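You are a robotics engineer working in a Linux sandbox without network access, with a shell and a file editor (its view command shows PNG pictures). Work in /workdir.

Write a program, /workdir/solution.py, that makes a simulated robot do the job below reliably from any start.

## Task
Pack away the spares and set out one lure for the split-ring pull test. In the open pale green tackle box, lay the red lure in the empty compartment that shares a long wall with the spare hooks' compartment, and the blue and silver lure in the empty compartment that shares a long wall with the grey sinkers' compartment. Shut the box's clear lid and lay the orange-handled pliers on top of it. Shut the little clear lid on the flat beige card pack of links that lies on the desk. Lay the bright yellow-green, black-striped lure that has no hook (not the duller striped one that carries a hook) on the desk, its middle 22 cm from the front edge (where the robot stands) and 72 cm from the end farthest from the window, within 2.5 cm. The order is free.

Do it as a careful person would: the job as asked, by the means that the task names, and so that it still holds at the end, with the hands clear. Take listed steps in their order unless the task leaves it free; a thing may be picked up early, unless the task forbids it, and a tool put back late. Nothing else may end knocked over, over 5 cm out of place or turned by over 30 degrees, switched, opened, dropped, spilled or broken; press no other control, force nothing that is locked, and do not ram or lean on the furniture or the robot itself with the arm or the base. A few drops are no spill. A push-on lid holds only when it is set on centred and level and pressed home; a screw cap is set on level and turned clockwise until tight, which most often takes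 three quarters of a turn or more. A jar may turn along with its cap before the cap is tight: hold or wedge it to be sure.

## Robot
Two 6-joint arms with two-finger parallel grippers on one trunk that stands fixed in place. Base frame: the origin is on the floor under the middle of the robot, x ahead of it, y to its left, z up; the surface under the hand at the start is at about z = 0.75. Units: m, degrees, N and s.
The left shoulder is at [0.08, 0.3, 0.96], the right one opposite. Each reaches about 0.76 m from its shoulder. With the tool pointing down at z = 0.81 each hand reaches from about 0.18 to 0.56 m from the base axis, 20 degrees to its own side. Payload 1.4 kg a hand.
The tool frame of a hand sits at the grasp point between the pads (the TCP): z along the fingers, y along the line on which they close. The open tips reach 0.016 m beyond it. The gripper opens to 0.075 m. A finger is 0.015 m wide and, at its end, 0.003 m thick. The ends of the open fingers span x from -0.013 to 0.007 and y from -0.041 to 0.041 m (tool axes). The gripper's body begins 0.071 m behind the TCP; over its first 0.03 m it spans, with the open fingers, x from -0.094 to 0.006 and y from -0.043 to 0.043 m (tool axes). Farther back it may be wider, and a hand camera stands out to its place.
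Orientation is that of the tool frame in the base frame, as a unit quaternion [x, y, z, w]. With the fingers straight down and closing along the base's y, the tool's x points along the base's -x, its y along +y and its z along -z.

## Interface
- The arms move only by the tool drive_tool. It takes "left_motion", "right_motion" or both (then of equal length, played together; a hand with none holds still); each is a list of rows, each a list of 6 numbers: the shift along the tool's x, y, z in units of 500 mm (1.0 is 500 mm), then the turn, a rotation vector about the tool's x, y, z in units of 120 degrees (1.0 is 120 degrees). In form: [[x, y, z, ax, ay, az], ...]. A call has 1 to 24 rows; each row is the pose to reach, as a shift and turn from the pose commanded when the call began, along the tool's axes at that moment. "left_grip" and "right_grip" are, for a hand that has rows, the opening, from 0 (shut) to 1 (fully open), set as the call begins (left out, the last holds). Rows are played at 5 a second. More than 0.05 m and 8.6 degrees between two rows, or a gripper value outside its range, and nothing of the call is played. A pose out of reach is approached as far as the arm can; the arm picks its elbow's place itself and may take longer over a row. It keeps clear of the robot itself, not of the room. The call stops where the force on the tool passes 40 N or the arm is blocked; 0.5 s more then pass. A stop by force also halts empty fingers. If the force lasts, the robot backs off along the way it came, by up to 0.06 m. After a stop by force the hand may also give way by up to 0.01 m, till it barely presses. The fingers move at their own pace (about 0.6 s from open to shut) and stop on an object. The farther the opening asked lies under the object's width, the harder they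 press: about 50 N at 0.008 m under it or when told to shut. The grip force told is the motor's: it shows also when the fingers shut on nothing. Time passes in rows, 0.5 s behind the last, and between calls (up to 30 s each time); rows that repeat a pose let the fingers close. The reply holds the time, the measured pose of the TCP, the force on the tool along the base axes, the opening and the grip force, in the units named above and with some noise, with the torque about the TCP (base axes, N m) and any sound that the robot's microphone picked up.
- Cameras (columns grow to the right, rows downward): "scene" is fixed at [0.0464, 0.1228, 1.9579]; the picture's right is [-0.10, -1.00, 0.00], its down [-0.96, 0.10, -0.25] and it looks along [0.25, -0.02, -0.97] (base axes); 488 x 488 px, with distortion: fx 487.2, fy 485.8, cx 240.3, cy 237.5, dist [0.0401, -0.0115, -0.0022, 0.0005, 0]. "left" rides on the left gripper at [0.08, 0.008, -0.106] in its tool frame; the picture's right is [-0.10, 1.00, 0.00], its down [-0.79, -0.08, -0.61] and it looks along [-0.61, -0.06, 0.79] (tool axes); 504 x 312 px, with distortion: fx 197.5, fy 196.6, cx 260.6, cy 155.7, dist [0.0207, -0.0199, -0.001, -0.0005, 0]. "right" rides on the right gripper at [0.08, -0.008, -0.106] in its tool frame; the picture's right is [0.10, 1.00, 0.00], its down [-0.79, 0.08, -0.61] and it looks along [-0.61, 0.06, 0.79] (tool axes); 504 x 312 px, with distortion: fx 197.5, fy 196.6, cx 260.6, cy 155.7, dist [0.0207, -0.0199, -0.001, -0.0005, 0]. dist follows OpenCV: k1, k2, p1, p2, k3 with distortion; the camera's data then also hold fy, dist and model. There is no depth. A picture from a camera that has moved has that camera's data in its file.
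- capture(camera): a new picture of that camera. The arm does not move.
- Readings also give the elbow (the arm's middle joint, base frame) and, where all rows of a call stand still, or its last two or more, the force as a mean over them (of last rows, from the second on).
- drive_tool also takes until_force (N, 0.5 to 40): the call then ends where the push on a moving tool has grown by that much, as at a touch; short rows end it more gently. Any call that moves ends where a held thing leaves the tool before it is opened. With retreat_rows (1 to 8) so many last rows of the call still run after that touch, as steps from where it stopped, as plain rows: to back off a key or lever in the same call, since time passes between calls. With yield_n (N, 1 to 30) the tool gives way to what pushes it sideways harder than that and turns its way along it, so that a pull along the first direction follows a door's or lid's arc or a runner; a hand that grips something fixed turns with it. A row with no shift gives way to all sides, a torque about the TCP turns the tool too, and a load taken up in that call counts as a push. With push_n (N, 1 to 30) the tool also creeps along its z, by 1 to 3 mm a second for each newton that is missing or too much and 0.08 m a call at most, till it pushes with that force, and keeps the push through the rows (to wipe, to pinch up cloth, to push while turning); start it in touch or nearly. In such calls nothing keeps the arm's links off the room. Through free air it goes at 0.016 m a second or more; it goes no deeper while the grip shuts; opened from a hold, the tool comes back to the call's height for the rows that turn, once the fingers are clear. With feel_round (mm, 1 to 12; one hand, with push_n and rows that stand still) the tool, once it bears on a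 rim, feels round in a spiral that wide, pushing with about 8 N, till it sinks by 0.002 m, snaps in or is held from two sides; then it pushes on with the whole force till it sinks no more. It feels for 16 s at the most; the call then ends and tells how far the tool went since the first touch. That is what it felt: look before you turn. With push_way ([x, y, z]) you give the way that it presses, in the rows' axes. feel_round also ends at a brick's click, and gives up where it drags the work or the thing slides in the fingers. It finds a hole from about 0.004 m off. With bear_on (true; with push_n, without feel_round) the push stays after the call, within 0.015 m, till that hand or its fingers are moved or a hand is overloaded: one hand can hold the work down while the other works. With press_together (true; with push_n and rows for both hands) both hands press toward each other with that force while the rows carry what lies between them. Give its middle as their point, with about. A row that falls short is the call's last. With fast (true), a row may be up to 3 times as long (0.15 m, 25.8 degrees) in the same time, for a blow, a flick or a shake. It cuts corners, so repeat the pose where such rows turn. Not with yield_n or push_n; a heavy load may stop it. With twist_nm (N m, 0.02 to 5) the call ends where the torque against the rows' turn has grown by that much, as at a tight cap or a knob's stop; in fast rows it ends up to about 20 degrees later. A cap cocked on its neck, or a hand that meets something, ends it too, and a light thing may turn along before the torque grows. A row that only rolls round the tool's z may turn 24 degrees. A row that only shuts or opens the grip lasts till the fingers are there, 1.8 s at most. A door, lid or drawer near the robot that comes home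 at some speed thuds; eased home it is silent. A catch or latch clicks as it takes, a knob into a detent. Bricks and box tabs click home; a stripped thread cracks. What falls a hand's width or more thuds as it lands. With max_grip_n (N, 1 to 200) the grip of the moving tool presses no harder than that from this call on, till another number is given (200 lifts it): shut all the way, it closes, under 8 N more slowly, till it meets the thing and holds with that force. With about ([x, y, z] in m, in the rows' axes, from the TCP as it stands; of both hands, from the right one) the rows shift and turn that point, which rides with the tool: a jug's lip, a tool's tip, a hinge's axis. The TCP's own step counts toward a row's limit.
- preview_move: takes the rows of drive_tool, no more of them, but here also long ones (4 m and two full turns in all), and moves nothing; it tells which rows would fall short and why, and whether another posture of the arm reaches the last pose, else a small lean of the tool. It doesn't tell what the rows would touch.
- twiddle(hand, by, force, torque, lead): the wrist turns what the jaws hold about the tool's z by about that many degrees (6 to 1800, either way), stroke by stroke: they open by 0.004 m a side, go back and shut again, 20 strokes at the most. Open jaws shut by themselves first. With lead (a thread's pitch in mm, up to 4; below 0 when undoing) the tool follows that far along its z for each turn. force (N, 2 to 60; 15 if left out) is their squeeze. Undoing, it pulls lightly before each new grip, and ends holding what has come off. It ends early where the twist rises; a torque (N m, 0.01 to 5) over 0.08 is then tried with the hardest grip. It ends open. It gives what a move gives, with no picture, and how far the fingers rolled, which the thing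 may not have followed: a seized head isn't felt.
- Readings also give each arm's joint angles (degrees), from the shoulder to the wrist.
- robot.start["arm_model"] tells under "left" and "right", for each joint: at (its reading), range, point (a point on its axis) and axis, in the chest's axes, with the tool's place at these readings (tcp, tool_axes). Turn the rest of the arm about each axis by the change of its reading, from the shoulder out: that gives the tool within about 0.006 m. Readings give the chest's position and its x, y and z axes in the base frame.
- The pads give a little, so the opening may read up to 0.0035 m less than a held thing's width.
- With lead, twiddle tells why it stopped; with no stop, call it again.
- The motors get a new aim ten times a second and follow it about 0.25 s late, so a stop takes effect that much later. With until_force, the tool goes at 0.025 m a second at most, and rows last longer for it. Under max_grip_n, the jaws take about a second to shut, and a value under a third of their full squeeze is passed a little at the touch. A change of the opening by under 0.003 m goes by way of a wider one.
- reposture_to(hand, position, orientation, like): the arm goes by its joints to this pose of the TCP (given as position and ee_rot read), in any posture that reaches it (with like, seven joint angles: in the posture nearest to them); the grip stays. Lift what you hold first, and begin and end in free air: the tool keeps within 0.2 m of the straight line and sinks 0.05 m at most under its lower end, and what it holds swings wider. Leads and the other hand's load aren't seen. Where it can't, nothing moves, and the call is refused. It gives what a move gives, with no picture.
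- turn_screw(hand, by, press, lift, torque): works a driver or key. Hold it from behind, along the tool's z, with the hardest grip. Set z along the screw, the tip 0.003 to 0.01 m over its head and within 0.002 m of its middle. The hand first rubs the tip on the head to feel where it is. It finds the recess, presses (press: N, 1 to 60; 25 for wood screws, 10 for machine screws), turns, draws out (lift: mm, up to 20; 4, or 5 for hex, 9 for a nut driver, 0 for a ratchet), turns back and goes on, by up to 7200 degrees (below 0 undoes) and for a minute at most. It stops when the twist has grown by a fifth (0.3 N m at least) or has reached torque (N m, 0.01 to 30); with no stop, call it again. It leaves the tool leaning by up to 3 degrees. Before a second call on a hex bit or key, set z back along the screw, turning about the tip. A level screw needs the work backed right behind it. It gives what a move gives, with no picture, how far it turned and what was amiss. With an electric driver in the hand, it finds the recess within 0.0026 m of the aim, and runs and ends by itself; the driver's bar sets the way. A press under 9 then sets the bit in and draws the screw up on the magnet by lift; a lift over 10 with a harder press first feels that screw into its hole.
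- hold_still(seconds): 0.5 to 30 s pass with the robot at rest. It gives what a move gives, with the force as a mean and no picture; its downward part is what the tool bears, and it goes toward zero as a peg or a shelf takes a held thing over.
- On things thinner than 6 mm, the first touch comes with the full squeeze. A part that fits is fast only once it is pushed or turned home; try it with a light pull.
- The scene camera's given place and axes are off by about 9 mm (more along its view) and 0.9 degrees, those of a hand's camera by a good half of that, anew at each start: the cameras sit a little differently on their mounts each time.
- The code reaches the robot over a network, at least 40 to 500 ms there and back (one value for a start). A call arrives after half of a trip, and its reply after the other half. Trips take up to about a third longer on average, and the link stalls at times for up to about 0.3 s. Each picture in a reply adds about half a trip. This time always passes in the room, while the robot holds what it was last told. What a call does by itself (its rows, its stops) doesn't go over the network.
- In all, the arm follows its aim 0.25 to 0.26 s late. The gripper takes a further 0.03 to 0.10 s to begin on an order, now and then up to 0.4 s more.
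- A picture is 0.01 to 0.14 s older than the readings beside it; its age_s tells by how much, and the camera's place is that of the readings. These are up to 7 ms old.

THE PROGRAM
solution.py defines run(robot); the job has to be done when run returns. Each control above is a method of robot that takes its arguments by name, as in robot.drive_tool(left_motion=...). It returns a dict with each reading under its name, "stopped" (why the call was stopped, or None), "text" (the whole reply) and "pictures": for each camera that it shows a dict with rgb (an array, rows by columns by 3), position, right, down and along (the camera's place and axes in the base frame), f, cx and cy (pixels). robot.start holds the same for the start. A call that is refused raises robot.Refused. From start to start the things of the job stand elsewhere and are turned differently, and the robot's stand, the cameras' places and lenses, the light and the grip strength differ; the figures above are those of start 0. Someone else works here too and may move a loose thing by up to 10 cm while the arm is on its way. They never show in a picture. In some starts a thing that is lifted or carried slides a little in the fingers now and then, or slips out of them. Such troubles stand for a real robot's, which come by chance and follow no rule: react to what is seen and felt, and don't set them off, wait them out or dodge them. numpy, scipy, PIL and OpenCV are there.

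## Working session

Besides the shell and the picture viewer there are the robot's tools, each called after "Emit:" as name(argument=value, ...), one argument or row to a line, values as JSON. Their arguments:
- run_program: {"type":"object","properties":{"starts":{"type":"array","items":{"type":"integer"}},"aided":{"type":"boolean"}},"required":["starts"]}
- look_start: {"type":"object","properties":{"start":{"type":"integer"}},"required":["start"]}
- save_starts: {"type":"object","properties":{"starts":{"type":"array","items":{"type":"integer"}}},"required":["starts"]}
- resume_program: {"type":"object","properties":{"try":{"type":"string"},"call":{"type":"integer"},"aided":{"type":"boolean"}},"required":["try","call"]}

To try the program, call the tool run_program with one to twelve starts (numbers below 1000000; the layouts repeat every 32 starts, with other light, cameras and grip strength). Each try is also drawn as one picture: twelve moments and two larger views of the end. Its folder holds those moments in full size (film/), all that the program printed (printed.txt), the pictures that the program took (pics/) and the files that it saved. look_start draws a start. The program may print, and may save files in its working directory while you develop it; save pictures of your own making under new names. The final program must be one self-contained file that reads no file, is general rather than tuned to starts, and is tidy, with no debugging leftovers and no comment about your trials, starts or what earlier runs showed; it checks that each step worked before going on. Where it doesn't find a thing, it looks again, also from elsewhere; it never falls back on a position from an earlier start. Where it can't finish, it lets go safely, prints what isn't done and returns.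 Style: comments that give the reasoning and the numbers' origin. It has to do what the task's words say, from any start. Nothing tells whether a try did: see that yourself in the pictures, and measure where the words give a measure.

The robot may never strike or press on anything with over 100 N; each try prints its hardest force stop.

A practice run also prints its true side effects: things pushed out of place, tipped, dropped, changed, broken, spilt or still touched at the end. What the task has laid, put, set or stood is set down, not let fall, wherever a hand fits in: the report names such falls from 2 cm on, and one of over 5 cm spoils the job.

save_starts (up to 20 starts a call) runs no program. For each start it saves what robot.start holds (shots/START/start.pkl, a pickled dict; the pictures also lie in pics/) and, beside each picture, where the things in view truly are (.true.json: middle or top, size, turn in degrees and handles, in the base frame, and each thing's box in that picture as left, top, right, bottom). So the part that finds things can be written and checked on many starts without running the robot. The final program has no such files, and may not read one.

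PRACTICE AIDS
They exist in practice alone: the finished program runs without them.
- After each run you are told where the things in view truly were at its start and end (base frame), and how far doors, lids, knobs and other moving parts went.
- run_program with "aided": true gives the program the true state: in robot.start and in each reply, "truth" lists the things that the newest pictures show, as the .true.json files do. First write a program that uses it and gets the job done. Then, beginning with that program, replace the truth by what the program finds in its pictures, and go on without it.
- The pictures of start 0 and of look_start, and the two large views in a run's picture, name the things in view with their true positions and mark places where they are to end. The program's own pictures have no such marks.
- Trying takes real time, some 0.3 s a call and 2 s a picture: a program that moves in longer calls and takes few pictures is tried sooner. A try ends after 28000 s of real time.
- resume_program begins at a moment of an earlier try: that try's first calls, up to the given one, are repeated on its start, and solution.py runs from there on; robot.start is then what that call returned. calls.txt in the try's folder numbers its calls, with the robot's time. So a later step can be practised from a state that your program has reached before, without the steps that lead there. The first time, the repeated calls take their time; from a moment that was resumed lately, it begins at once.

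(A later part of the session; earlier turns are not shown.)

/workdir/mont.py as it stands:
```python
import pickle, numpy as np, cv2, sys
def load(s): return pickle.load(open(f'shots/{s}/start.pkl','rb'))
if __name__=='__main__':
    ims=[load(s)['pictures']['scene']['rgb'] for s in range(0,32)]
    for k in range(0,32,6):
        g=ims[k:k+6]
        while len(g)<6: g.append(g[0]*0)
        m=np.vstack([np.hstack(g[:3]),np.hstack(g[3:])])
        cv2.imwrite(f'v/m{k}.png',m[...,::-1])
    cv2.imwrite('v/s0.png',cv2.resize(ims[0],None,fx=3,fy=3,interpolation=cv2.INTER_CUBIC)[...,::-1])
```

View /workdir/v/s0.png

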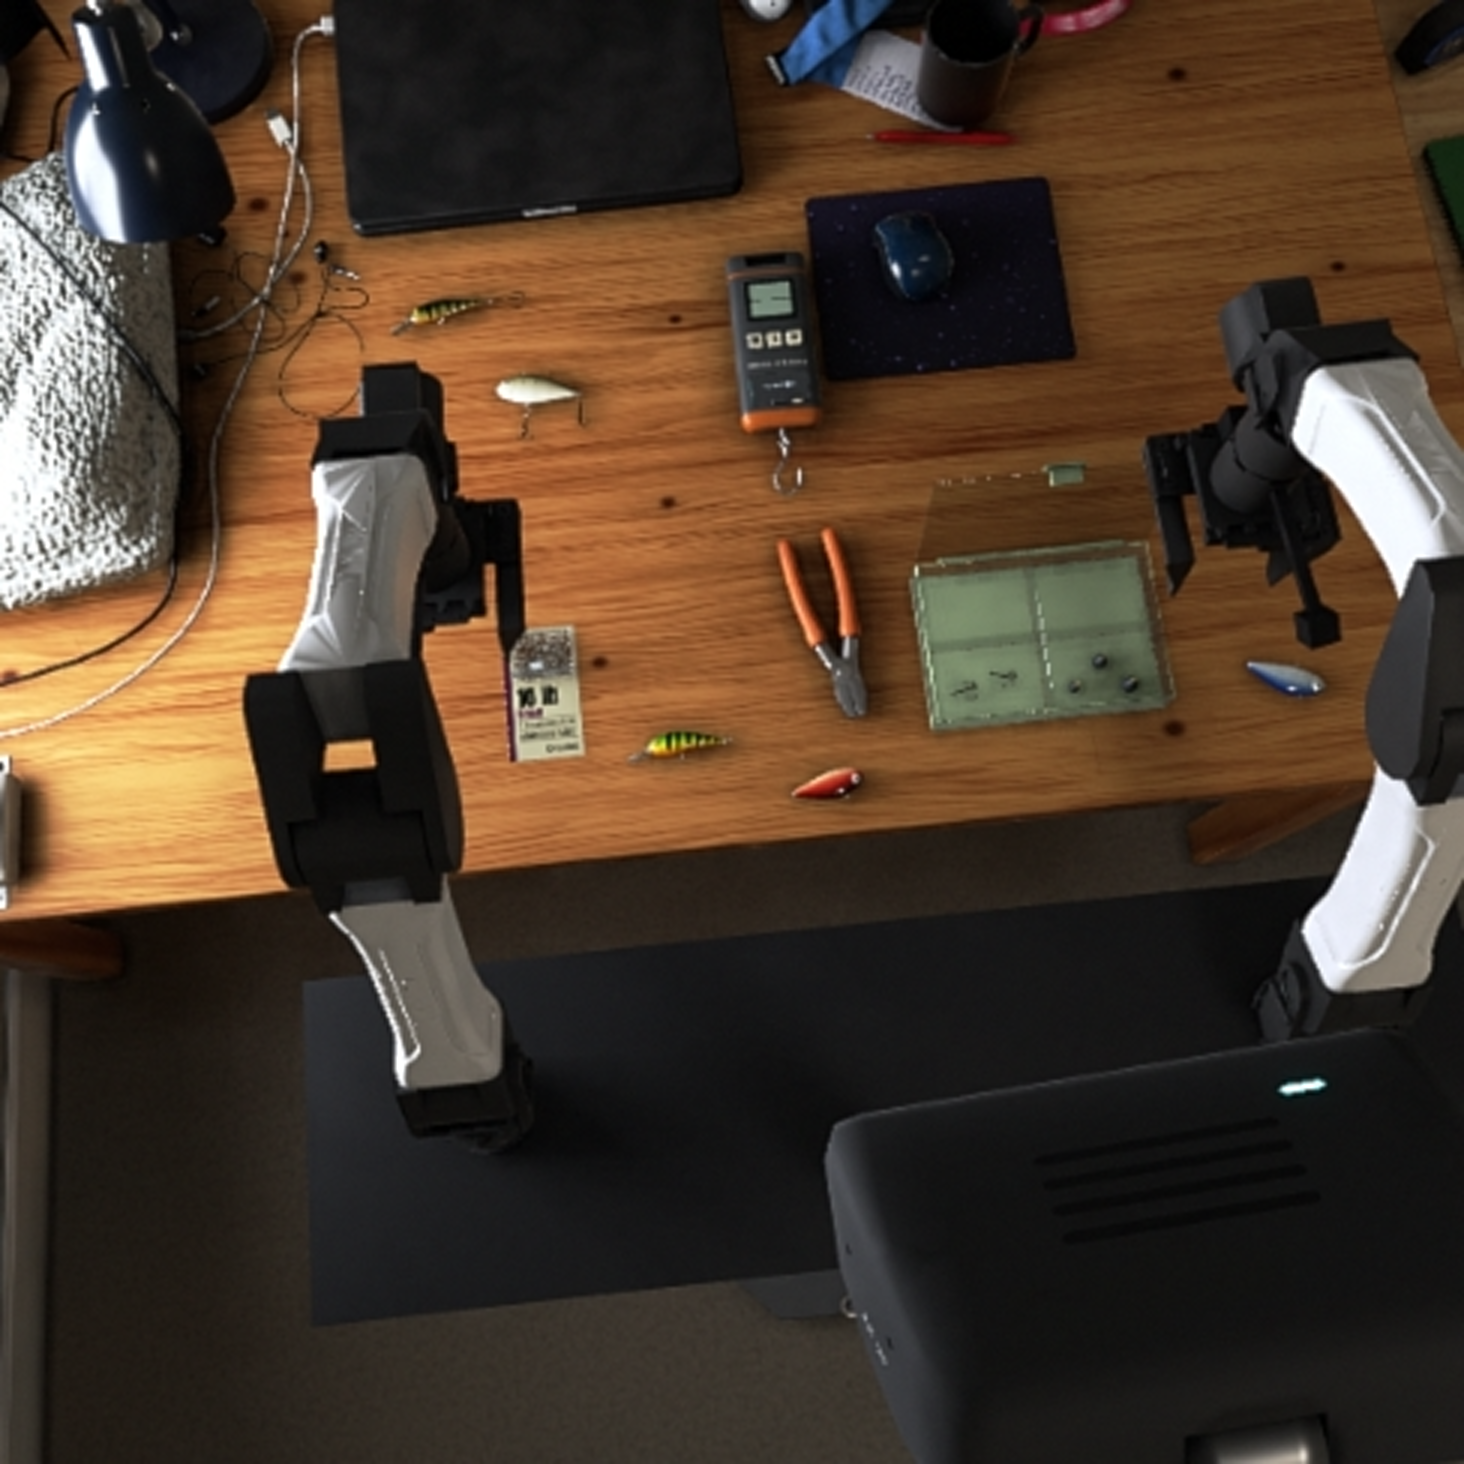

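View /workdir/v/m0.png

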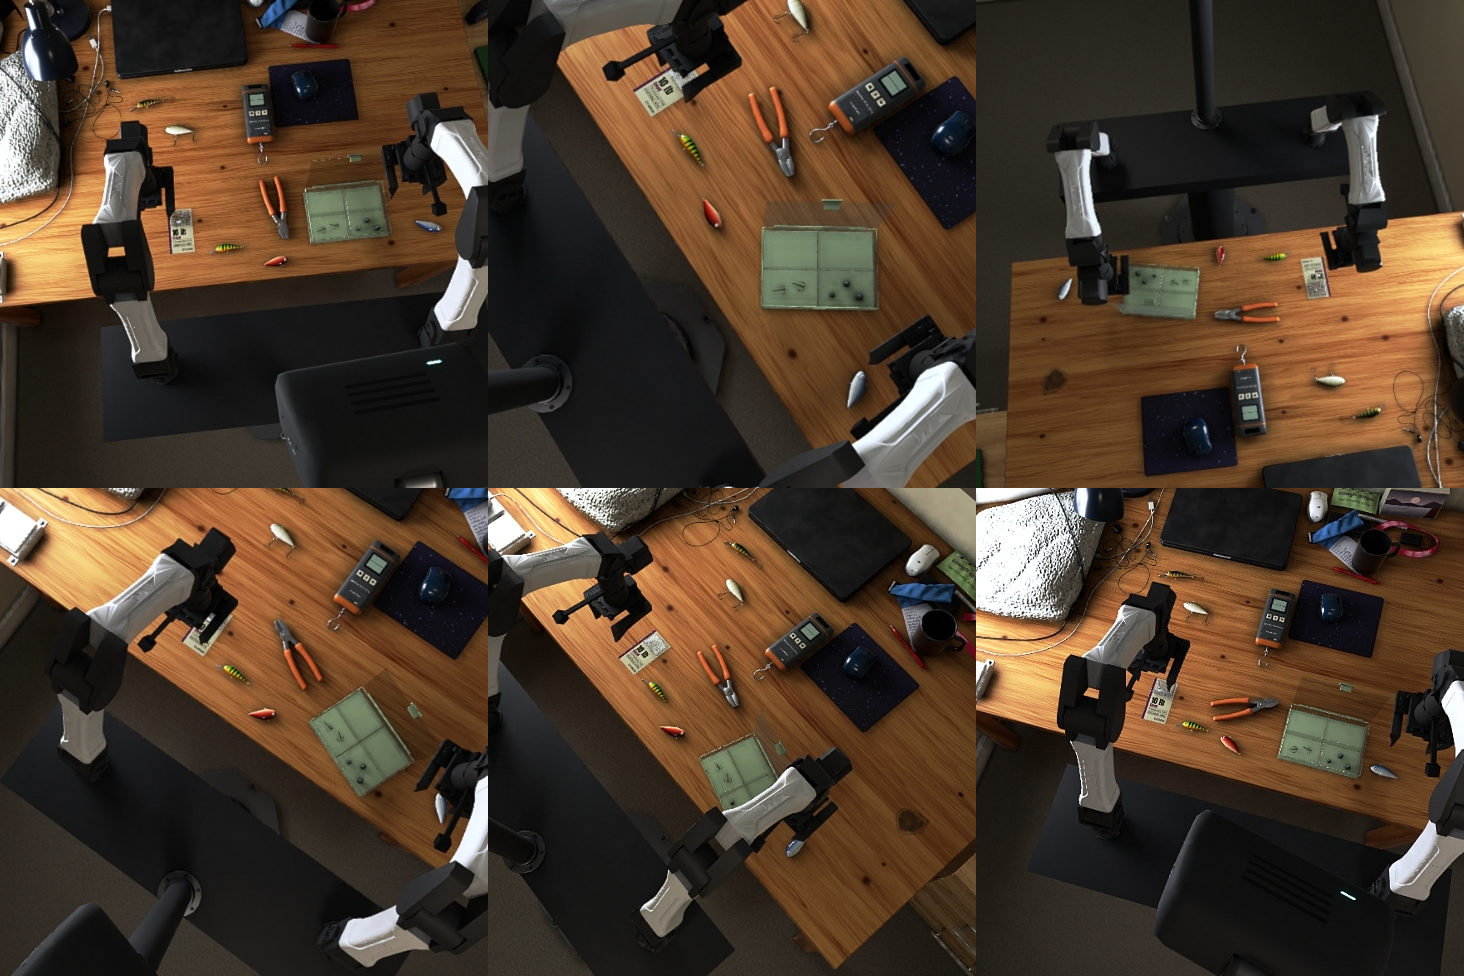

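View /workdir/v/m6.png

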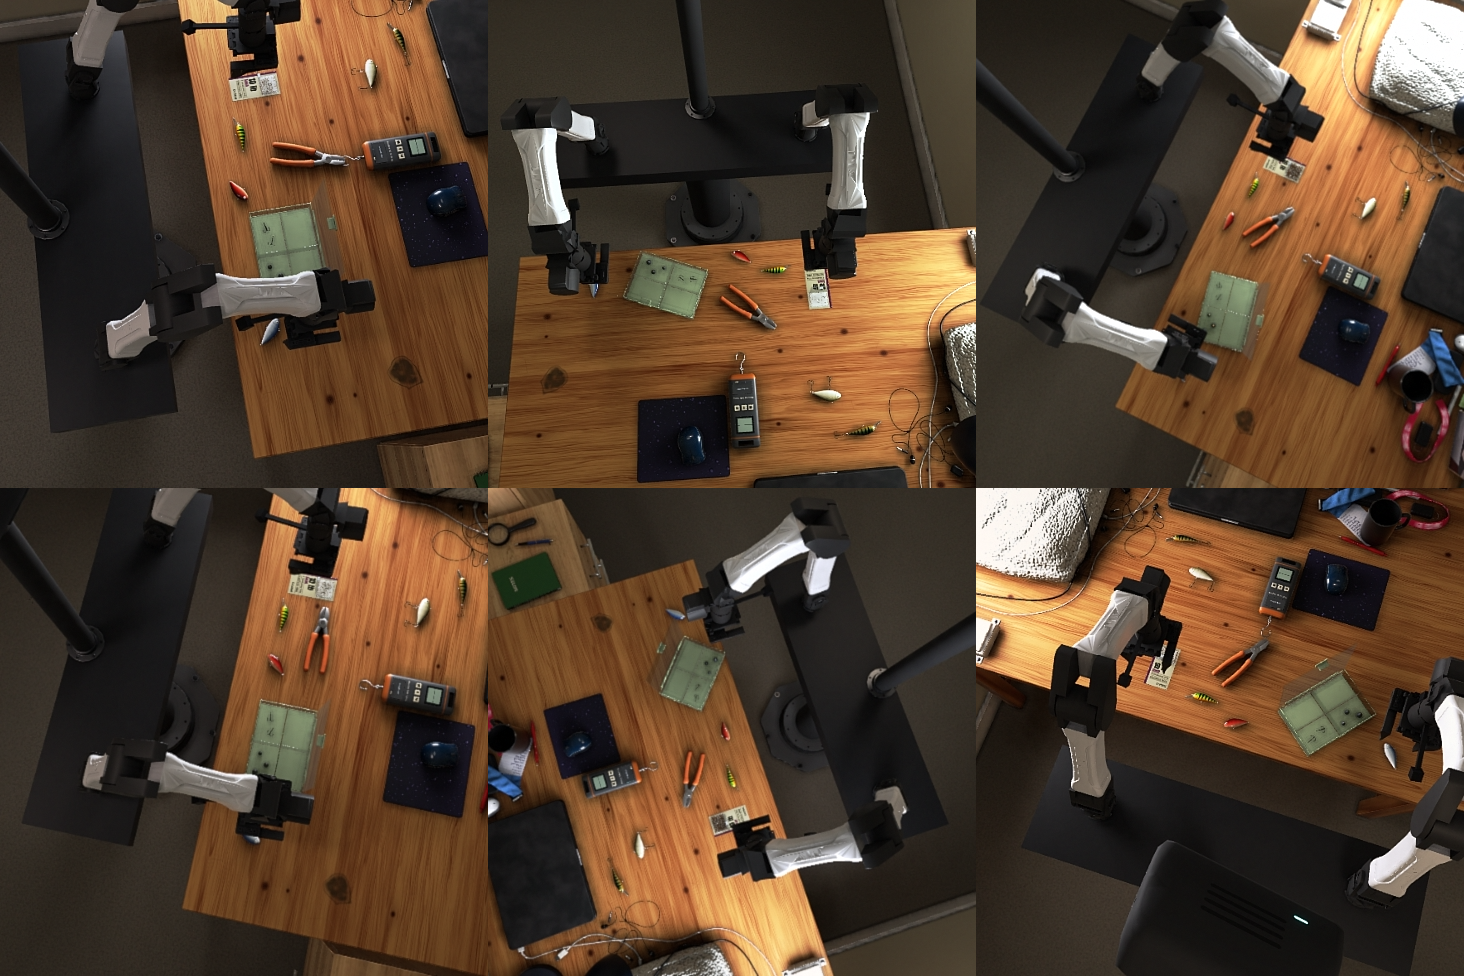

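View /workdir/v/m12.png

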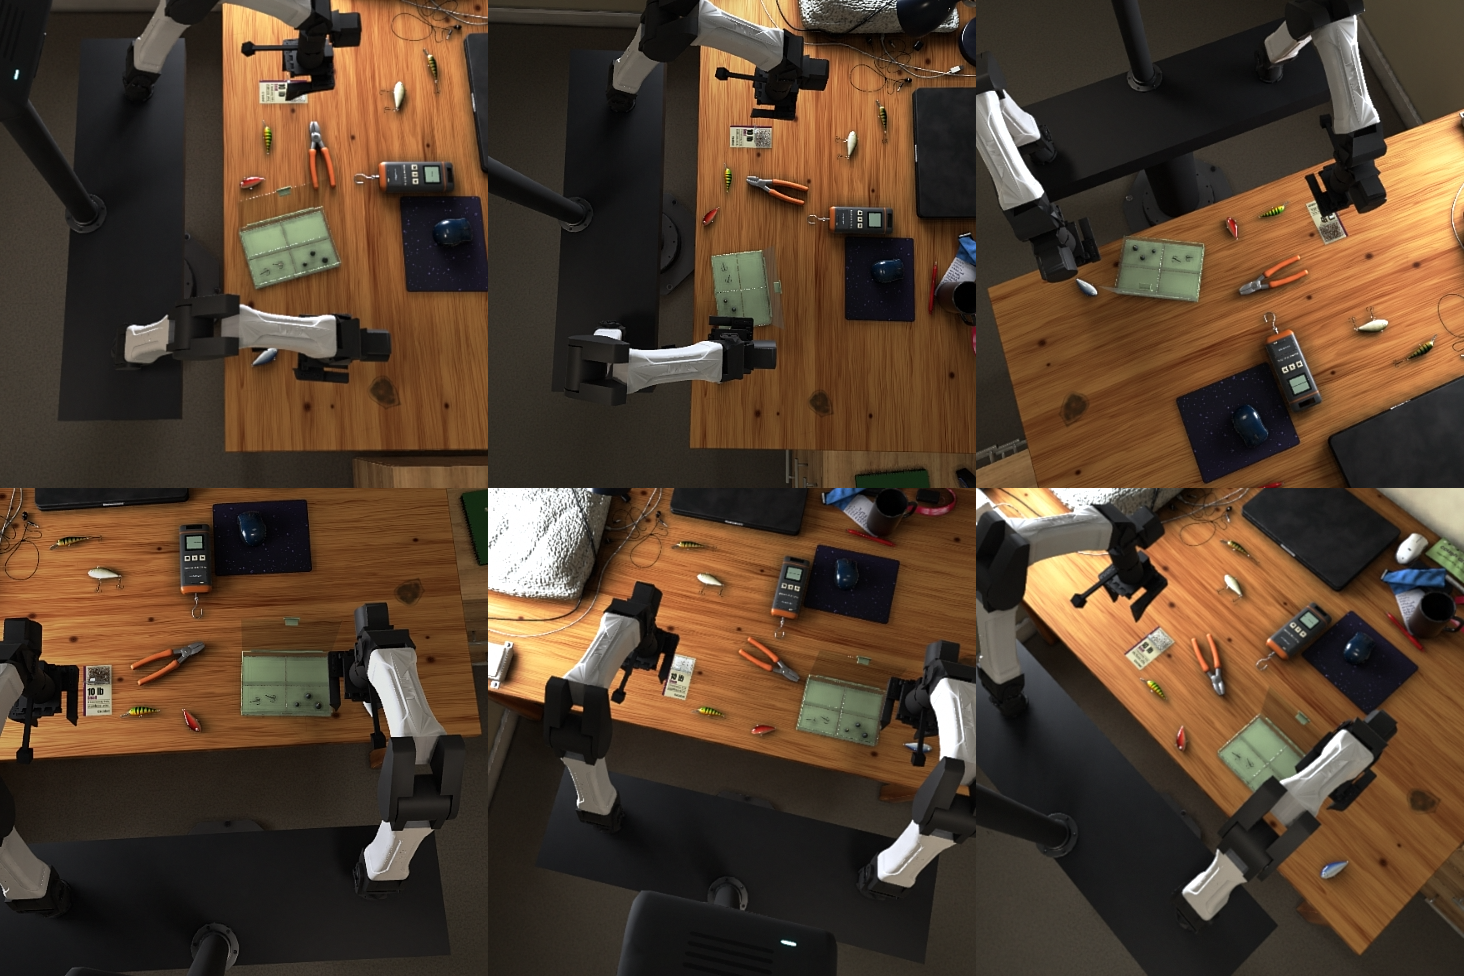

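View /workdir/v/m18.png

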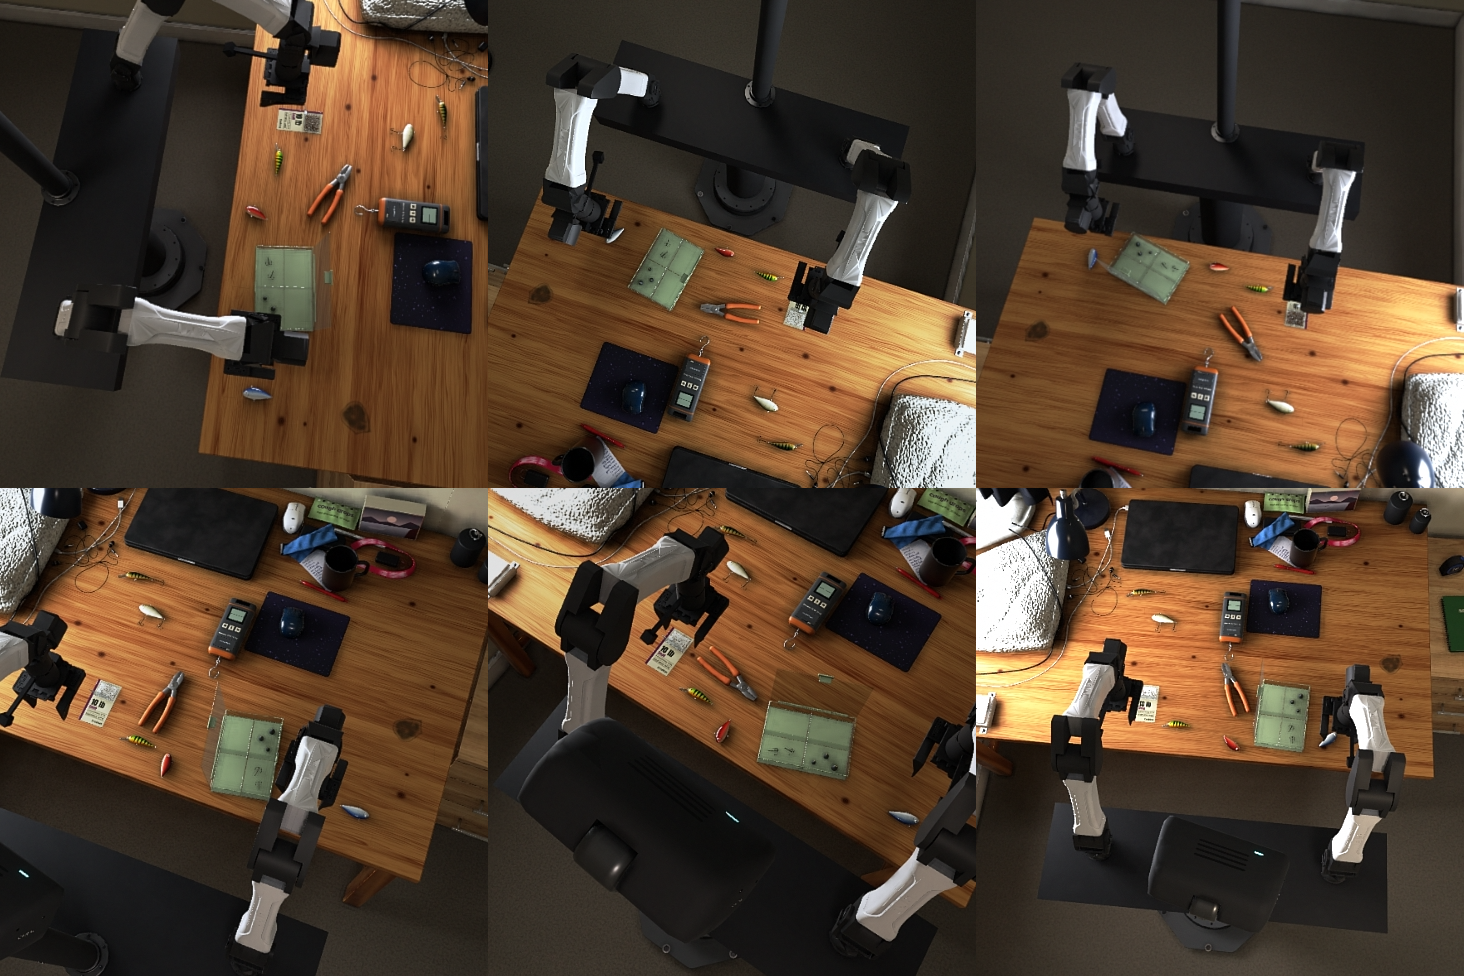

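View /workdir/v/m24.png

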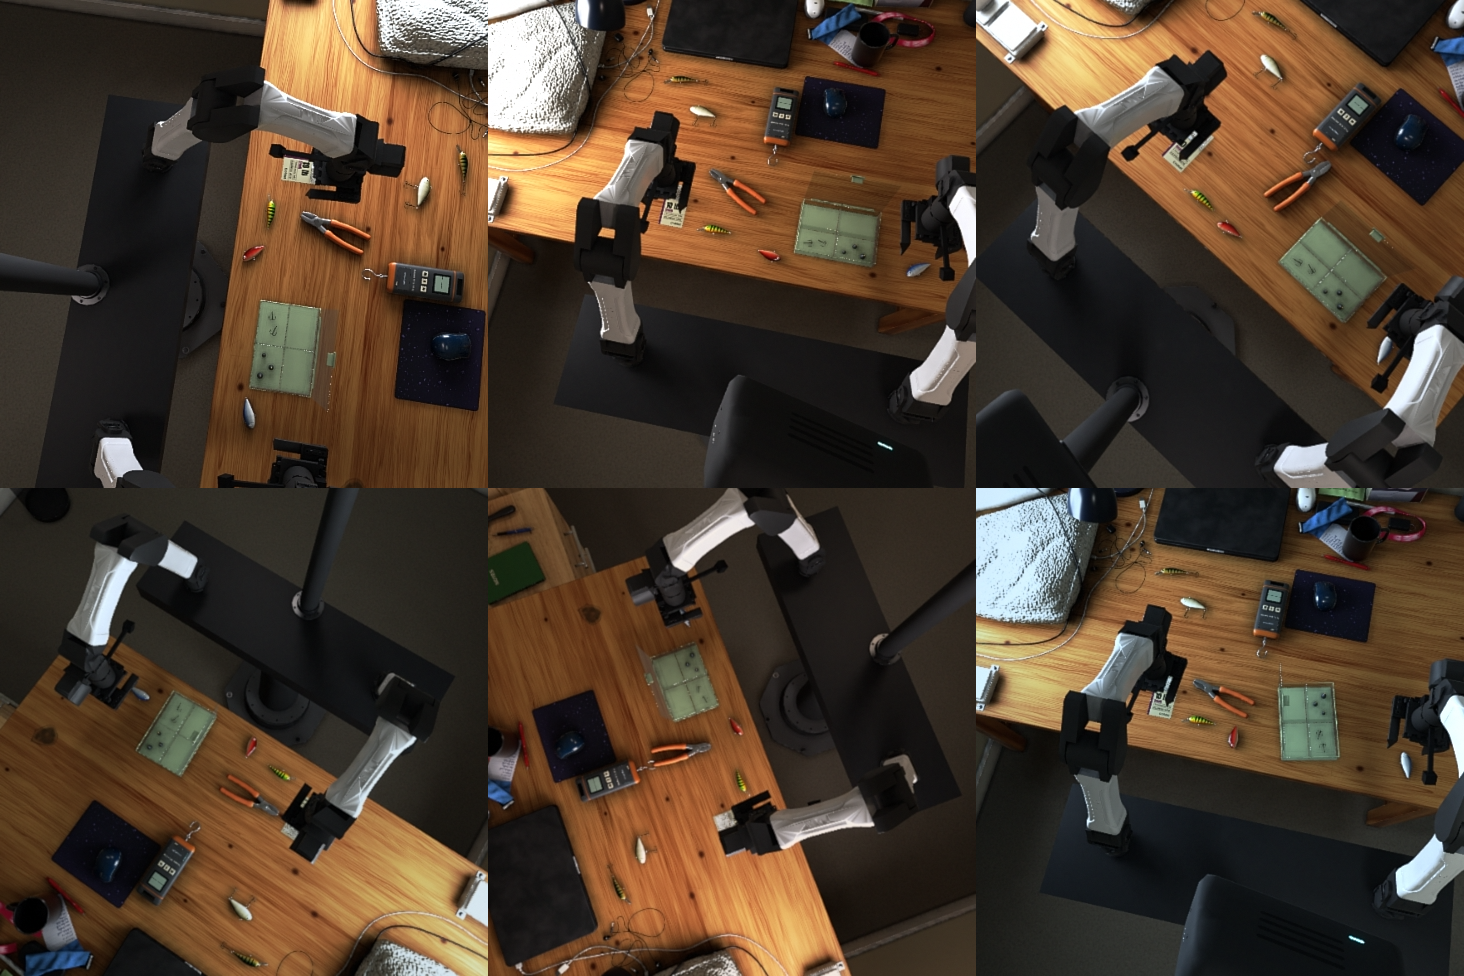

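```bash
cd /workdir; cat > solution.py <<'E'
import numpy as np, time, pickle, os
from scipy.spatial.transform import Rotation as Ro
def run(robot):
    print(os.getcwd(), [a for a in dir(robot) if not a.startswith('_')])
    t=time.time()
    r=robot.drive_tool(left_motion=[[0,0,-0.08,0,0,0],[0,0,-0.16,0,0,0]],right_motion=[[0,0,-0.08,0,0,0],[0,0,-0.16,0,0,0]])
    print(time.time()-t, r['text'], list(r.keys()), list(r['pictures']))
    t=time.time()
    r=robot.capture(camera='right')
    print(time.time()-t, r['text'], list(r.keys()), list(r['pictures']))
    t=time.time()
    r=robot.preview_move(right_motion=[[-0.9,0,0,0,0,0]])
    print(time.time()-t, r['text'], list(r.keys()))
    t=time.time()
    r=robot.hold_still(seconds=1)
    print(time.time()-t, r['text'], list(r.keys()))
    r=robot.drive_tool(right_motion=[[0,0,0,0,0,0]],right_grip=0)
    print(r['text'])
    r=robot.capture(camera='right')
    print(r.get('truth'))
    r=robot.capture(camera='scene')
    t=time.time(); c=time.process_time()
    a=np.random.rand(1500,1500); a@a
    print(time.time()-t,time.process_time()-c, os.cpu_count())
E
```

```text
(no output)
```

Emit:
run_program(
  starts=[0],
  aided=true,
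)

```text
start 0: the program ran to its end; ended at 5 s after 7 calls; force stops 0; side effects: none; picture: runs/003_start0/film.png
truly, at the start (base frame, m): red lure middle [0.291, 0.016, 0.756], turned 101.0 degrees; back left tackle box compartment top [0.434, -0.131, 0.753], turned -90.0 degrees; blue lure middle [0.345, -0.382, 0.756], turned 65.0 degrees; back right tackle box compartment top [0.434, -0.229, 0.753], turned -90.0 degrees; tackle box lid middle [0.478, -0.18, 0.858], turned to 95.0 degrees (shut 0.0, open 115.0); link pack lid middle [0.41, 0.247, 0.782], turned to 100.0 degrees (shut 0.0, open 170.0); pliers middle [0.432, 0.002, 0.758], turned -172.0 degrees; tackle box middle [0.399, -0.18, 0.768], turned -90.0 degrees; lime lure middle [0.34, 0.137, 0.756], turned -90.0 degrees; desk front top [0.385, 0.02, 0.75], turned -90.0 degrees; link pack catch middle [0.41, 0.247, 0.801], turned to -0.0 degrees (shut 0.0, open 30.0); large sinker middle [0.352, -0.252, 0.765], turned -90.0 degrees; small link pack middle [0.4, 0.25, 0.754], turned -90.0 degrees; middle sinker middle [0.375, -0.23, 0.764], turned -90.0 degrees; tackle box catch middle [0.476, -0.18, 0.931], turned to -0.0 degrees (shut 0.0, open 30.0); small sinker middle [0.355, -0.205, 0.762], turned -90.0 degrees
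truly, at the end (base frame, m): red lure middle [0.291, 0.016, 0.756], turned 101.0 degrees; back left tackle box compartment top [0.434, -0.131, 0.753], turned -90.0 degrees; blue lure middle [0.345, -0.382, 0.756], turned 65.0 degrees; back right tackle box compartment top [0.434, -0.229, 0.753], turned -90.0 degrees; tackle box lid middle [0.478, -0.18, 0.858], turned to 95.0 degrees (shut 0.0, open 115.0); link pack lid middle [0.41, 0.247, 0.782], turned to 100.0 degrees (shut 0.0, open 170.0); pliers middle [0.432, 0.002, 0.758], turned -172.0 degrees; tackle box middle [0.399, -0.18, 0.768], turned -90.0 degrees; lime lure middle [0.34, 0.137, 0.756], turned -90.0 degrees; desk front top [0.385, 0.02, 0.75], turned -90.0 degrees; tackle box catch middle [0.476, -0.18, 0.931], turned to -0.0 degrees (shut 0.0, open 30.0); link pack catch middle [0.41, 0.247, 0.801], turned to -0.0 degrees (shut 0.0, open 30.0); large sinker middle [0.352, -0.252, 0.765], turned -90.0 degrees; middle sinker middle [0.375, -0.23, 0.764], turned -90.0 degrees; small link pack middle [0.4, 0.25, 0.754], turned -90.0 degrees; small sinker middle [0.355, -0.205, 0.762], turned -90.0 degrees
truly, parts that move: tackle box lid turns from 0 (shut) to 115 (open) degrees: 95 at the start, 95 to 95 on the way, 95 at the end; link pack lid turns from 0 (shut) to 170 (open) degrees: 100 at the start, 100 to 100 on the way, 100 at the end; link pack catch turns from 0 (shut) to 30 (open) degrees: -0 at the start, -0 to -0 on the way, -0 at the end; tackle box catch turns from 0 (shut) to 30 (open) degrees: -0 at the start, -0 to -0 on the way, -0 at the end
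 axes: [[1.0, 0.0, 0.0], [0.0, 1.0, 0.0], [0.0, 0.0, 1.0]]
[{'name': 'red lure', 'centre': [0.291, 0.016, 0.756], 'size': [0.065, 0.031, 0.011], 'yaw': 101.0, 'tilt': 0, 'foot_top_z': [0.75, 0.761]}, {'name': 'back left tackle box compartment', 'top': [0.434, -0.131, 0.753], 'size': [0.094, 0.064], 'yaw': -90.0}, {'name': 'blue lure', 'centre': [0.345, -0.382, 0.756], 'size': [0.07, 0.032, 0.011], 'yaw': 65.0, 'tilt': 0, 'foot_top_z': [0.75, 0.761]}, {'name': 'back right tackle box compartment', 'top': [0.434, -0.229, 0.753], 'size': [0.094, 0.064], 'yaw': -90.0}, {'name': 'tackle box lid', 'centre': [0.478, -0.18, 0.858], 'handles': [[0.485, -0.18, 0.933]], 'moves': 'turns', 'axis': [0.0, 1.0, 0.0], 'pivot': [0.471, -0.18, 0.787], 'now': 95.0, 'shut_open': [0.0, 115.0]}, {'name': 'link pack lid', 'centre': [0.41, 0.247, 0.782], 'handles': [[0.406, 0.247, 0.803]], 'moves': 'turns', 'axis': [0.0, -1.0, 0.0], 'pivot': [0.414, 0.247, 0.76], 'now': 100.0, 'shut_open': [0.0, 170.0]}, {'name': 'pliers', 'centre': [0.432, 0.002, 0.758], 'size': [0.173, 0.04, 0.016], 'yaw': -172.0, 'tilt': 1, 'foot_top_z': [0.748, 0.767], 'handles': [[0.473, 0.0, 0.757]]}, {'name': 'tackle box', 'centre': [0.399, -0.18, 0.768], 'size': [0.2, 0.142, 0.036], 'yaw': -90.0, 'tilt': 0, 'foot_top_z': [0.75, 0.786]}, {'name': 'lime lure', 'centre': [0.34, 0.137, 0.756], 'size': [0.09, 0.024, 0.013], 'yaw': -90.0, 'tilt': 1, 'foot_top_z': [0.749, 0.763]}, {'name': 'desk front', 'top': [0.385, 0.02, 0.75], 'size': [1.14, 0.25], 'yaw': -90.0}, {'name': 'tackle box catch', 'centre': [0.476, -0.18, 0.931], 'moves': 'turns', 'axis': [0.0, 1.0, 0.0], 'pivot': [0.484, -0.18, 0.93], 'now': -0.0, 'shut_open': [0.0, 30.0]}, {'name': 'link pack catch', 'centre': [0.41, 0.247, 0.801], 'moves': 'turns', 'axis': [0.0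, -1.0, 0.0], 'pivot': [0.407, 0.247, 0.801], 'now': -0.0, 'shut_open': [0.0, 30.0]}, {'name': 'large sinker', 'centre': [0.352, -0.252, 0.765], 'size': [0.014, 0.014, 0.024], 'yaw': -90.0, 'tilt': 0, 'foot_top_z': [0.753, 0.777]}, {'name': 'middle sinker', 'centre': [0.375, -0.23, 0.764], 'size': [0.012, 0.012, 0.021], 'yaw': -90.0, 'tilt': 0, 'foot_top_z': [0.753, 0.774]}, {'name': 'small link pack', 'centre': [0.4, 0.25, 0.754], 'size': [0.064, 0.118, 0.009], 'yaw': -90.0, 'tilt': 0, 'foot_top_z': [0.75, 0.759]}, {'name': 'small sinker', 'centre': [0.355, -0.205, 0.762], 'size': [0.01, 0.01, 0.018], 'yaw': -90.0, 'tilt': 0, 'foot_top_z': [0.753, 0.771]}]
0.2886528968811035 0.276270613 2
```

```bash
cd /workdir; ls -R runs/003_start0 | head -40; cut -c1-400 runs/003_start0/printed.txt | head -90; cat runs/003_start0/calls.txt
```

```text
runs/003_start0:
calls.txt
film
film.png
pics
printed.txt
solution.py

runs/003_start0/film:
00_0s.png
01_0s.png
02_0s.png
03_4s.png
04_4s.png
05_4s.png
06_4s.png
07_4s.png
08_4s.png
09_5s.png
10_5s.png
11_5s.png

runs/003_start0/pics:
000_left.json
000_left.png
000_right.json
000_right.png
000_scene.json
000_scene.png
002_right.json
002_right.png
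006_right.json
006_right.png
007_scene.json
007_scene.png
/workdir/runs/003_start0 ['Refused', 'start']
1.1523230075836182 time: 1.0
left_position: [0.3988, 0.2998, 0.9597]
left_ee_rot: [0.004, 1.0, 0.003, -0.001]
left_force: [-2.5, 0.7, -3.0]
left_torque: [0.0, -0.05, -0.04]
left_opening: 0.075
left_grip_force: 0.1
left_joint angles: [0.3, 24.9, 0.0, 78.8, 76.5, 90.4, -0.1]
left_elbow: [0.1887, 0.2969, 1.201]
right_position: [0.3977, -0.3008, 0.9583]
right_ee_rot: [-0.004, 1.0, -0.003, -0.005]
right_force: [-0.5, -0.8, -2.3]
right_torque: [0.01, -0.03, 0.04]
right_opening: 0.0754
right_grip_force: 0.0
right_joint angles: [0.1, 25.0, 0.0, 78.9, 76.6, 90.4, -0.4]
right_elbow: [0.1918, -0.2962, 1.2]
left joints allow a turn about the tool's z of: [120.0, -120.0]
right joints allow a turn about the tool's z of: [120.0, -120.0]
chest position: [0.0001, 0.0001, 0.9601]
chest axes: [[1.0, 0.0, 0.0], [0.0, 1.0, 0.0], [0.0, 0.0, 1.0]] ['stopped', 'text', 'time', 'left_position', 'left_ee_rot', 'left_force', 'left_torque', 'left_opening', 'left_grip_force', 'left_joint angles', 'left_elbow', 'right_position', 'right_ee_rot', 'right_force', 'right_torque', 'right_opening', 'right_grip_force', 'right_joint angles', 'right_elbow', "left joints allow a turn about the to
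1.4611032009124756 taken ['stopped', 'text', 'taken', 'truth', 'pictures'] ['right']
0.48497629165649414 right hand would fall short: row 1 (row 1: joint 4 at its end (1 is at the shoulder); short by 0.381 m and 0.0 degrees; no clear posture reaches the last pose from here) ['stopped', 'text', 'right hand would fall short', 'truth', 'pictures']
1.4639966487884521 time: 2.9
left_position: [0.399, 0.2997, 0.9599]
left_ee_rot: [0.004, 1.0, 0.003, -0.001]
left_force: [-0.7, -0.6, -2.4]
left_mean force: [-0.42, 0.27, -1.98]
left_torque: [-0.01, -0.01, -0.01]
left_opening: 0.075
left_grip_force: 0.0
left_joint angles: [0.3, 24.9, 0.0, 78.7, 76.5, 90.4, -0.1]
left_elbow: [0.1887, 0.2969, 1.201]
right_position: [0.3979, -0.3003, 0.9584]
right_ee_rot: [-0.004, 1.0, -0.003, -0.004]
right_force: [-0.7, 0.1, -2.0]
right_mean force: [-0.19, -0.5, -1.73]
right_torque: [0.01, -0.02, 0.03]
right_opening: 0.0754
right_grip_force: 0.0
right_joint angles: [0.2, 25.1, 0.0, 78.9, 76.5, 90.4, -0.3]
right_elbow: [0.1918, -0.2962, 1.2]
chest position: [0.0001, 0.0001, 0.9601]
chest axes: [[1.0, 0.0, 0.0], [0.0, 1.0, 0.0], [0.0, 0.0, 1.0]] ['stopped', 'text', 'time', 'left_position', 'left_ee_rot', 'left_force', 'left_mean force', 'left_torque', 'left_opening', 'left_grip_force', 'left_joint angles', 'left_elbow', 'right_position', 'right_ee_rot', 'right_force', 'right_mean force', 'right_torque', 'right_opening', 'right_grip_force', 'right_joint angles', 'right_elbow',
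time: 4.2
left_position: [0.3991, 0.2997, 0.96]
left_ee_rot: [0.004, 1.0, 0.003, -0.001]
left_force: [-0.5, 0.2, -1.2]
left_mean force: [-0.36, 0.04, -1.89]
left_torque: [0.05, 0.0, -0.02]
left_opening: 0.075
left_grip_force: 0.0
left_joint angles: [0.3, 24.9, 0.0, 78.7, 76.5, 90.4, -0.1]
left_elbow: [0.1908, 0.3018, 1.1979]
right_position: [0.3985, -0.3005, 0.9597]
right_ee_rot: [-0.004, 1.0, -0.003, -0.003]
right_force: [-0.8, -0.2, -0.3]
right_mean force: [-0.95, -0.41, -1.69]
right_torque: [-0.01, -0.02, 0.03]
right_opening: 0.0
right_grip_force: 35.1
right_joint angles: [0.2, 25.0, 0.0, 78.6, 76.7, 90.4, -0.4]
right_elbow: [0.1918, -0.2962, 1.2]
right joints allow a turn about the tool's z of: [120.0, -120.0]
chest position: [0.0001, 0.0001, 0.9601]
chest axes: [[1.0, 0.0, 0.0], [0.0, 1.0, 0.0], [0.0, 0.0, 1.0]]
[{'name': 'red lure', 'centre': [0.291, 0.016, 0.756], 'size': [0.065, 0.031, 0.011], 'yaw': 101.0, 'tilt': 0, 'foot_top_z': [0.75, 0.761]}, {'name': 'back left tackle box compartment', 'top': [0.434, -0.131, 0.753], 'size': [0.094, 0.064], 'yaw': -90.0}, {'name': 'blue lure', 'centre': [0.345, -0.382, 0.756], 'size': [0.07, 0.032, 0.011], 'yaw': 65.0, 'tilt': 0, 'foot_top_z': [0.75, 0.761]}, {'na
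0.2886528968811035 0.276270613 2
1 1.0 s drive_tool
2 1.1 s capture
3 1.3 s preview_move
4 2.9 s hold_still
5 4.2 s drive_tool
6 4.3 s capture
7 4.4 s capture
```

View /workdir/runs/003_start0/film.png

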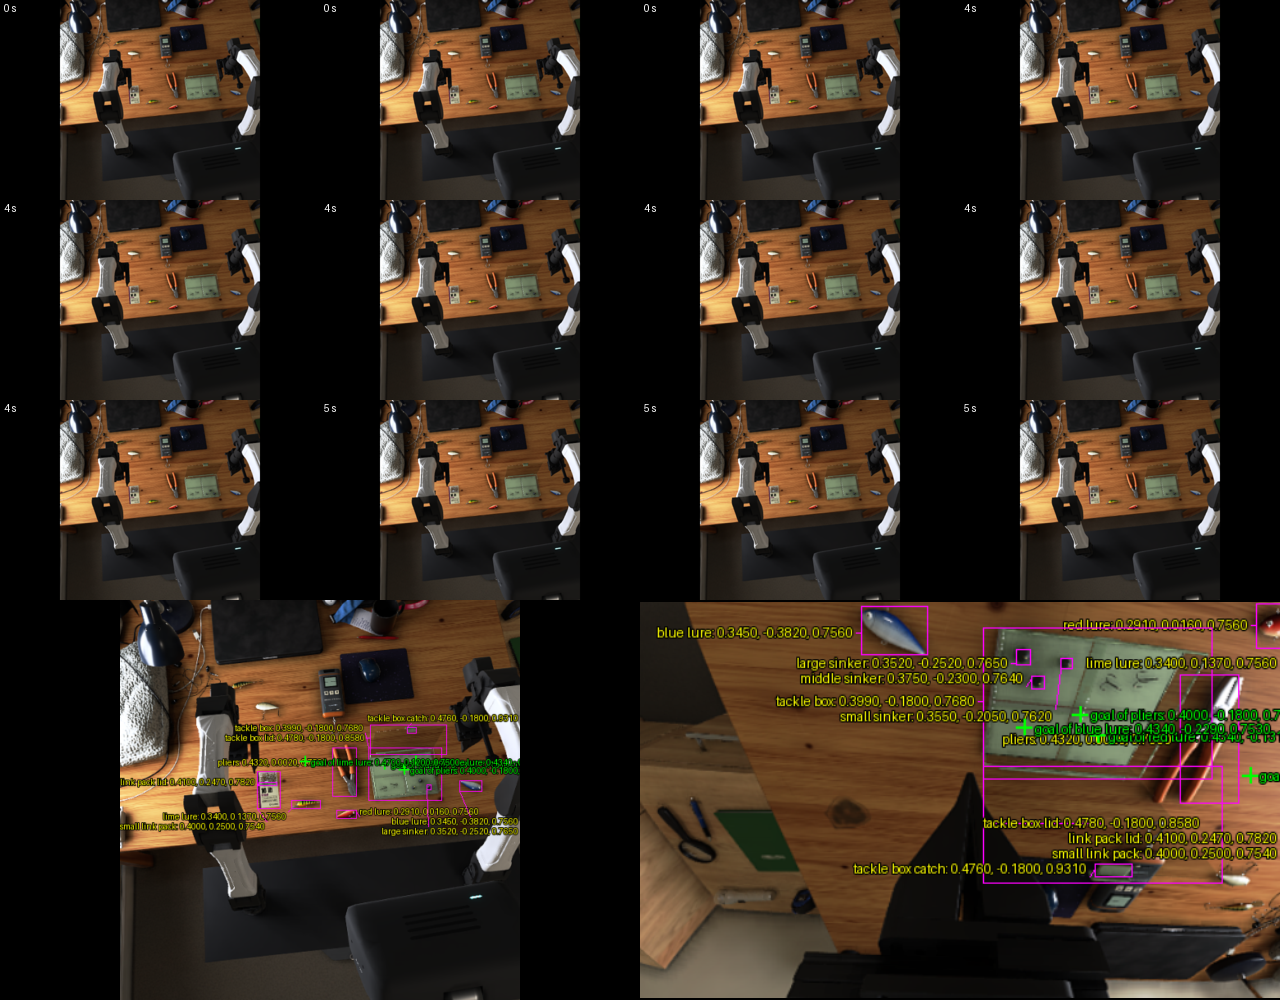

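```bash
cd /workdir; python3 - <<'E'
import cv2, numpy as np
from mont import load
d=load(0)['pictures']
a=d['left']['rgb']; b=d['right']['rgb']
f=lambda x: cv2.resize((255*(x/255.)**0.7).astype(np.uint8),None,fx=3,fy=3,interpolation=cv2.INTER_CUBIC)[...,::-1]
cv2.imwrite('v/a.png',f(a)); cv2.imwrite('v/b.png',f(b))
for s in range(32):
    P=load(s)['pictures']; p=P['scene']; l=P['left']; r=P['right']
    print(s,p['position'],p['f'],p['rgb'].shape[:2],'|',l['f'],l['cx'],l['cy'],l['dist'][:2],l['position'],l['rgb'].shape[:2],'|',r['f'],r['cx'])
E
```

```text
0 [0.0464 0.1228 1.9579] 487.2 (488, 488) | 197.5 260.6 155.7 [ 0.0207 -0.0199] [0.3191 0.3068 0.9916] (312, 504) | 197.5 260.6
1 [ 0.2311 -0.1274  1.9438] 665.1 (488, 488) | 197.5 260.6 155.7 [ 0.0207 -0.0199] [0.3183 0.3093 0.9931] (312, 504) | 197.5 260.6
2 [ 0.9014 -0.0621  2.2176] 544.9 (488, 488) | 197.5 260.6 155.7 [ 0.0207 -0.0199] [0.3171 0.3088 0.9926] (312, 504) | 197.5 260.6
3 [0.2026 0.0195 1.9732] 537.0 (488, 488) | 197.5 260.6 155.7 [ 0.0207 -0.0199] [0.317  0.3082 0.9939] (312, 504) | 197.5 260.6
4 [ 0.149  -0.4375  2.2481] 665.1 (488, 488) | 197.5 260.6 155.7 [ 0.0207 -0.0199] [0.3184 0.3076 0.9933] (312, 504) | 197.5 260.6
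5 [0.     0.0414 1.9446] 489.5 (488, 488) | 197.5 260.6 155.7 [ 0.0207 -0.0199] [0.3173 0.3085 0.9932] (312, 504) | 197.5 260.6
6 [ 0.2839 -0.4967  2.2042] 665.1 (488, 488) | 197.5 260.6 155.7 [ 0.0207 -0.0199] [0.3184 0.3079 0.9916] (312, 504) | 197.5 260.6
7 [0.707  0.0324 1.938 ] 419.8 (488, 488) | 197.5 260.6 155.7 [ 0.0207 -0.0199] [0.3178 0.3065 0.992 ] (312, 504) | 197.5 260.6
8 [ 0.459  -0.1697  1.9574] 404.7 (488, 488) | 197.5 260.6 155.7 [ 0.0207 -0.0199] [0.3159 0.307  0.9922] (312, 504) | 197.5 260.6
9 [ 0.4017 -0.3934  2.2566] 627.3 (488, 488) | 197.5 260.6 155.7 [ 0.0207 -0.0199] [0.3182 0.3085 0.9943] (312, 504) | 197.5 260.6
10 [0.4502 0.1052 1.9778] 393.7 (488, 488) | 197.5 260.6 155.7 [ 0.0207 -0.0199] [0.3199 0.3104 0.9917] (312, 504) | 197.5 260.6
11 [0.0745 0.035  1.9404] 483.2 (488, 488) | 197.5 260.6 155.7 [ 0.0207 -0.0199] [0.3185 0.3087 0.9922] (312, 504) | 197.5 260.6
12 [ 0.278  -0.4497  2.216 ] 665.1 (488, 488) | 197.5 260.6 155.7 [ 0.0207 -0.0199] [0.3186 0.3099 0.993 ] (312, 504) | 197.5 260.6
13 [ 0.3298 -0.1593  1.9668] 439.5 (488, 488) | 197.5 260.6 155.7 [ 0.0207 -0.0199] [0.3191 0.3074 0.9917] (312, 504) | 197.5 260.6
14 [ 0.7213 -0.0833  1.9043] 481.2 (488, 488) | 197.5 260.6 155.7 [ 0.0207 -0.0199] [0.3187 0.3079 0.9918] (312, 504) | 197.5 260.6
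15 [ 0.1377 -0.0673  1.9553] 549.8 (488, 488) | 197.5 260.6 155.7 [ 0.0207 -0.0199] [0.317  0.3093 0.9924] (312, 504) | 197.5 260.6
16 [0.1134 0.0202 1.9579] 476.4 (488, 488) | 197.5 260.6 155.7 [ 0.0207 -0.0199] [0.3182 0.3095 0.9929] (312, 504) | 197.5 260.6
17 [ 0.1233 -0.3258  1.9176] 508.4 (488, 488) | 197.5 260.6 155.7 [ 0.0207 -0.0199] [0.3166 0.3092 0.9955] (312, 504) | 197.5 260.6
18 [ 0.4199 -0.3322  1.9   ] 470.5 (488, 488) | 197.5 260.6 155.7 [ 0.0207 -0.0199] [0.3178 0.3089 0.992 ] (312, 504) | 197.5 260.6
19 [0.5454 0.0951 1.9741] 409.8 (488, 488) | 197.5 260.6 155.7 [ 0.0207 -0.0199] [0.3197 0.3074 0.9914] (312, 504) | 197.5 260.6
20 [0.8717 0.1404 2.2321] 516.1 (488, 488) | 197.5 260.6 155.7 [ 0.0207 -0.0199] [0.3173 0.3089 0.9918] (312, 504) | 197.5 260.6
21 [-0.0209 -0.3083  2.2273] 653.6 (488, 488) | 197.5 260.6 155.7 [ 0.0207 -0.0199] [0.3189 0.3093 0.9922] (312, 504) | 197.5 260.6
22 [-0.0406 -0.0812  1.9212] 537.4 (488, 488) | 197.5 260.6 155.7 [ 0.0207 -0.0199] [0.3162 0.3103 0.9933] (312, 504) | 197.5 260.6
23 [-0.0358 -0.0229  2.2625] 539.0 (488, 488) | 197.5 260.6 155.7 [ 0.0207 -0.0199] [0.3176 0.3108 0.9914] (312, 504) | 197.5 260.6
24 [0.2984 0.0047 1.9731] 502.2 (488, 488) | 197.5 260.6 155.7 [ 0.0207 -0.0199] [0.3209 0.307  0.9899] (312, 504) | 197.5 260.6
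25 [0.0446 0.0688 1.9391] 479.7 (488, 488) | 197.5 260.6 155.7 [ 0.0207 -0.0199] [0.318  0.3071 0.9918] (312, 504) | 197.5 260.6
26 [2.0930e-01 8.0000e-04 1.9564e+00] 518.5 (488, 488) | 197.5 260.6 155.7 [ 0.0207 -0.0199] [0.3181 0.3064 0.9918] (312, 504) | 197.5 260.6
27 [0.5287 0.1539 1.9676] 434.1 (488, 488) | 197.5 260.6 155.7 [ 0.0207 -0.0199] [0.3168 0.3102 0.9922] (312, 504) | 197.5 260.6
28 [0.4711 0.1711 1.9725] 413.0 (488, 488) | 197.5 260.6 155.7 [ 0.0207 -0.0199] [0.3178 0.3105 0.9924] (312, 504) | 197.5 260.6
29 [0.061  0.06   1.9462] 475.3 (488, 488) | 197.5 260.6 155.7 [ 0.0207 -0.0199] [0.3158 0.3086 0.9956] (312, 504) | 197.5 260.6
30 [ 0.0143 -0.0411  1.9353] 513.4 (488, 488) | 197.5 260.6 155.7 [ 0.0207 -0.0199] [0.3186 0.3064 0.9927] (312, 504) | 197.5 260.6
31 [0.169  0.0573 1.9502] 476.8 (488, 488) | 197.5 260.6 155.7 [ 0.0207 -0.0199] [0.3173 0.3088 0.9928] (312, 504) | 197.5 260.6
```

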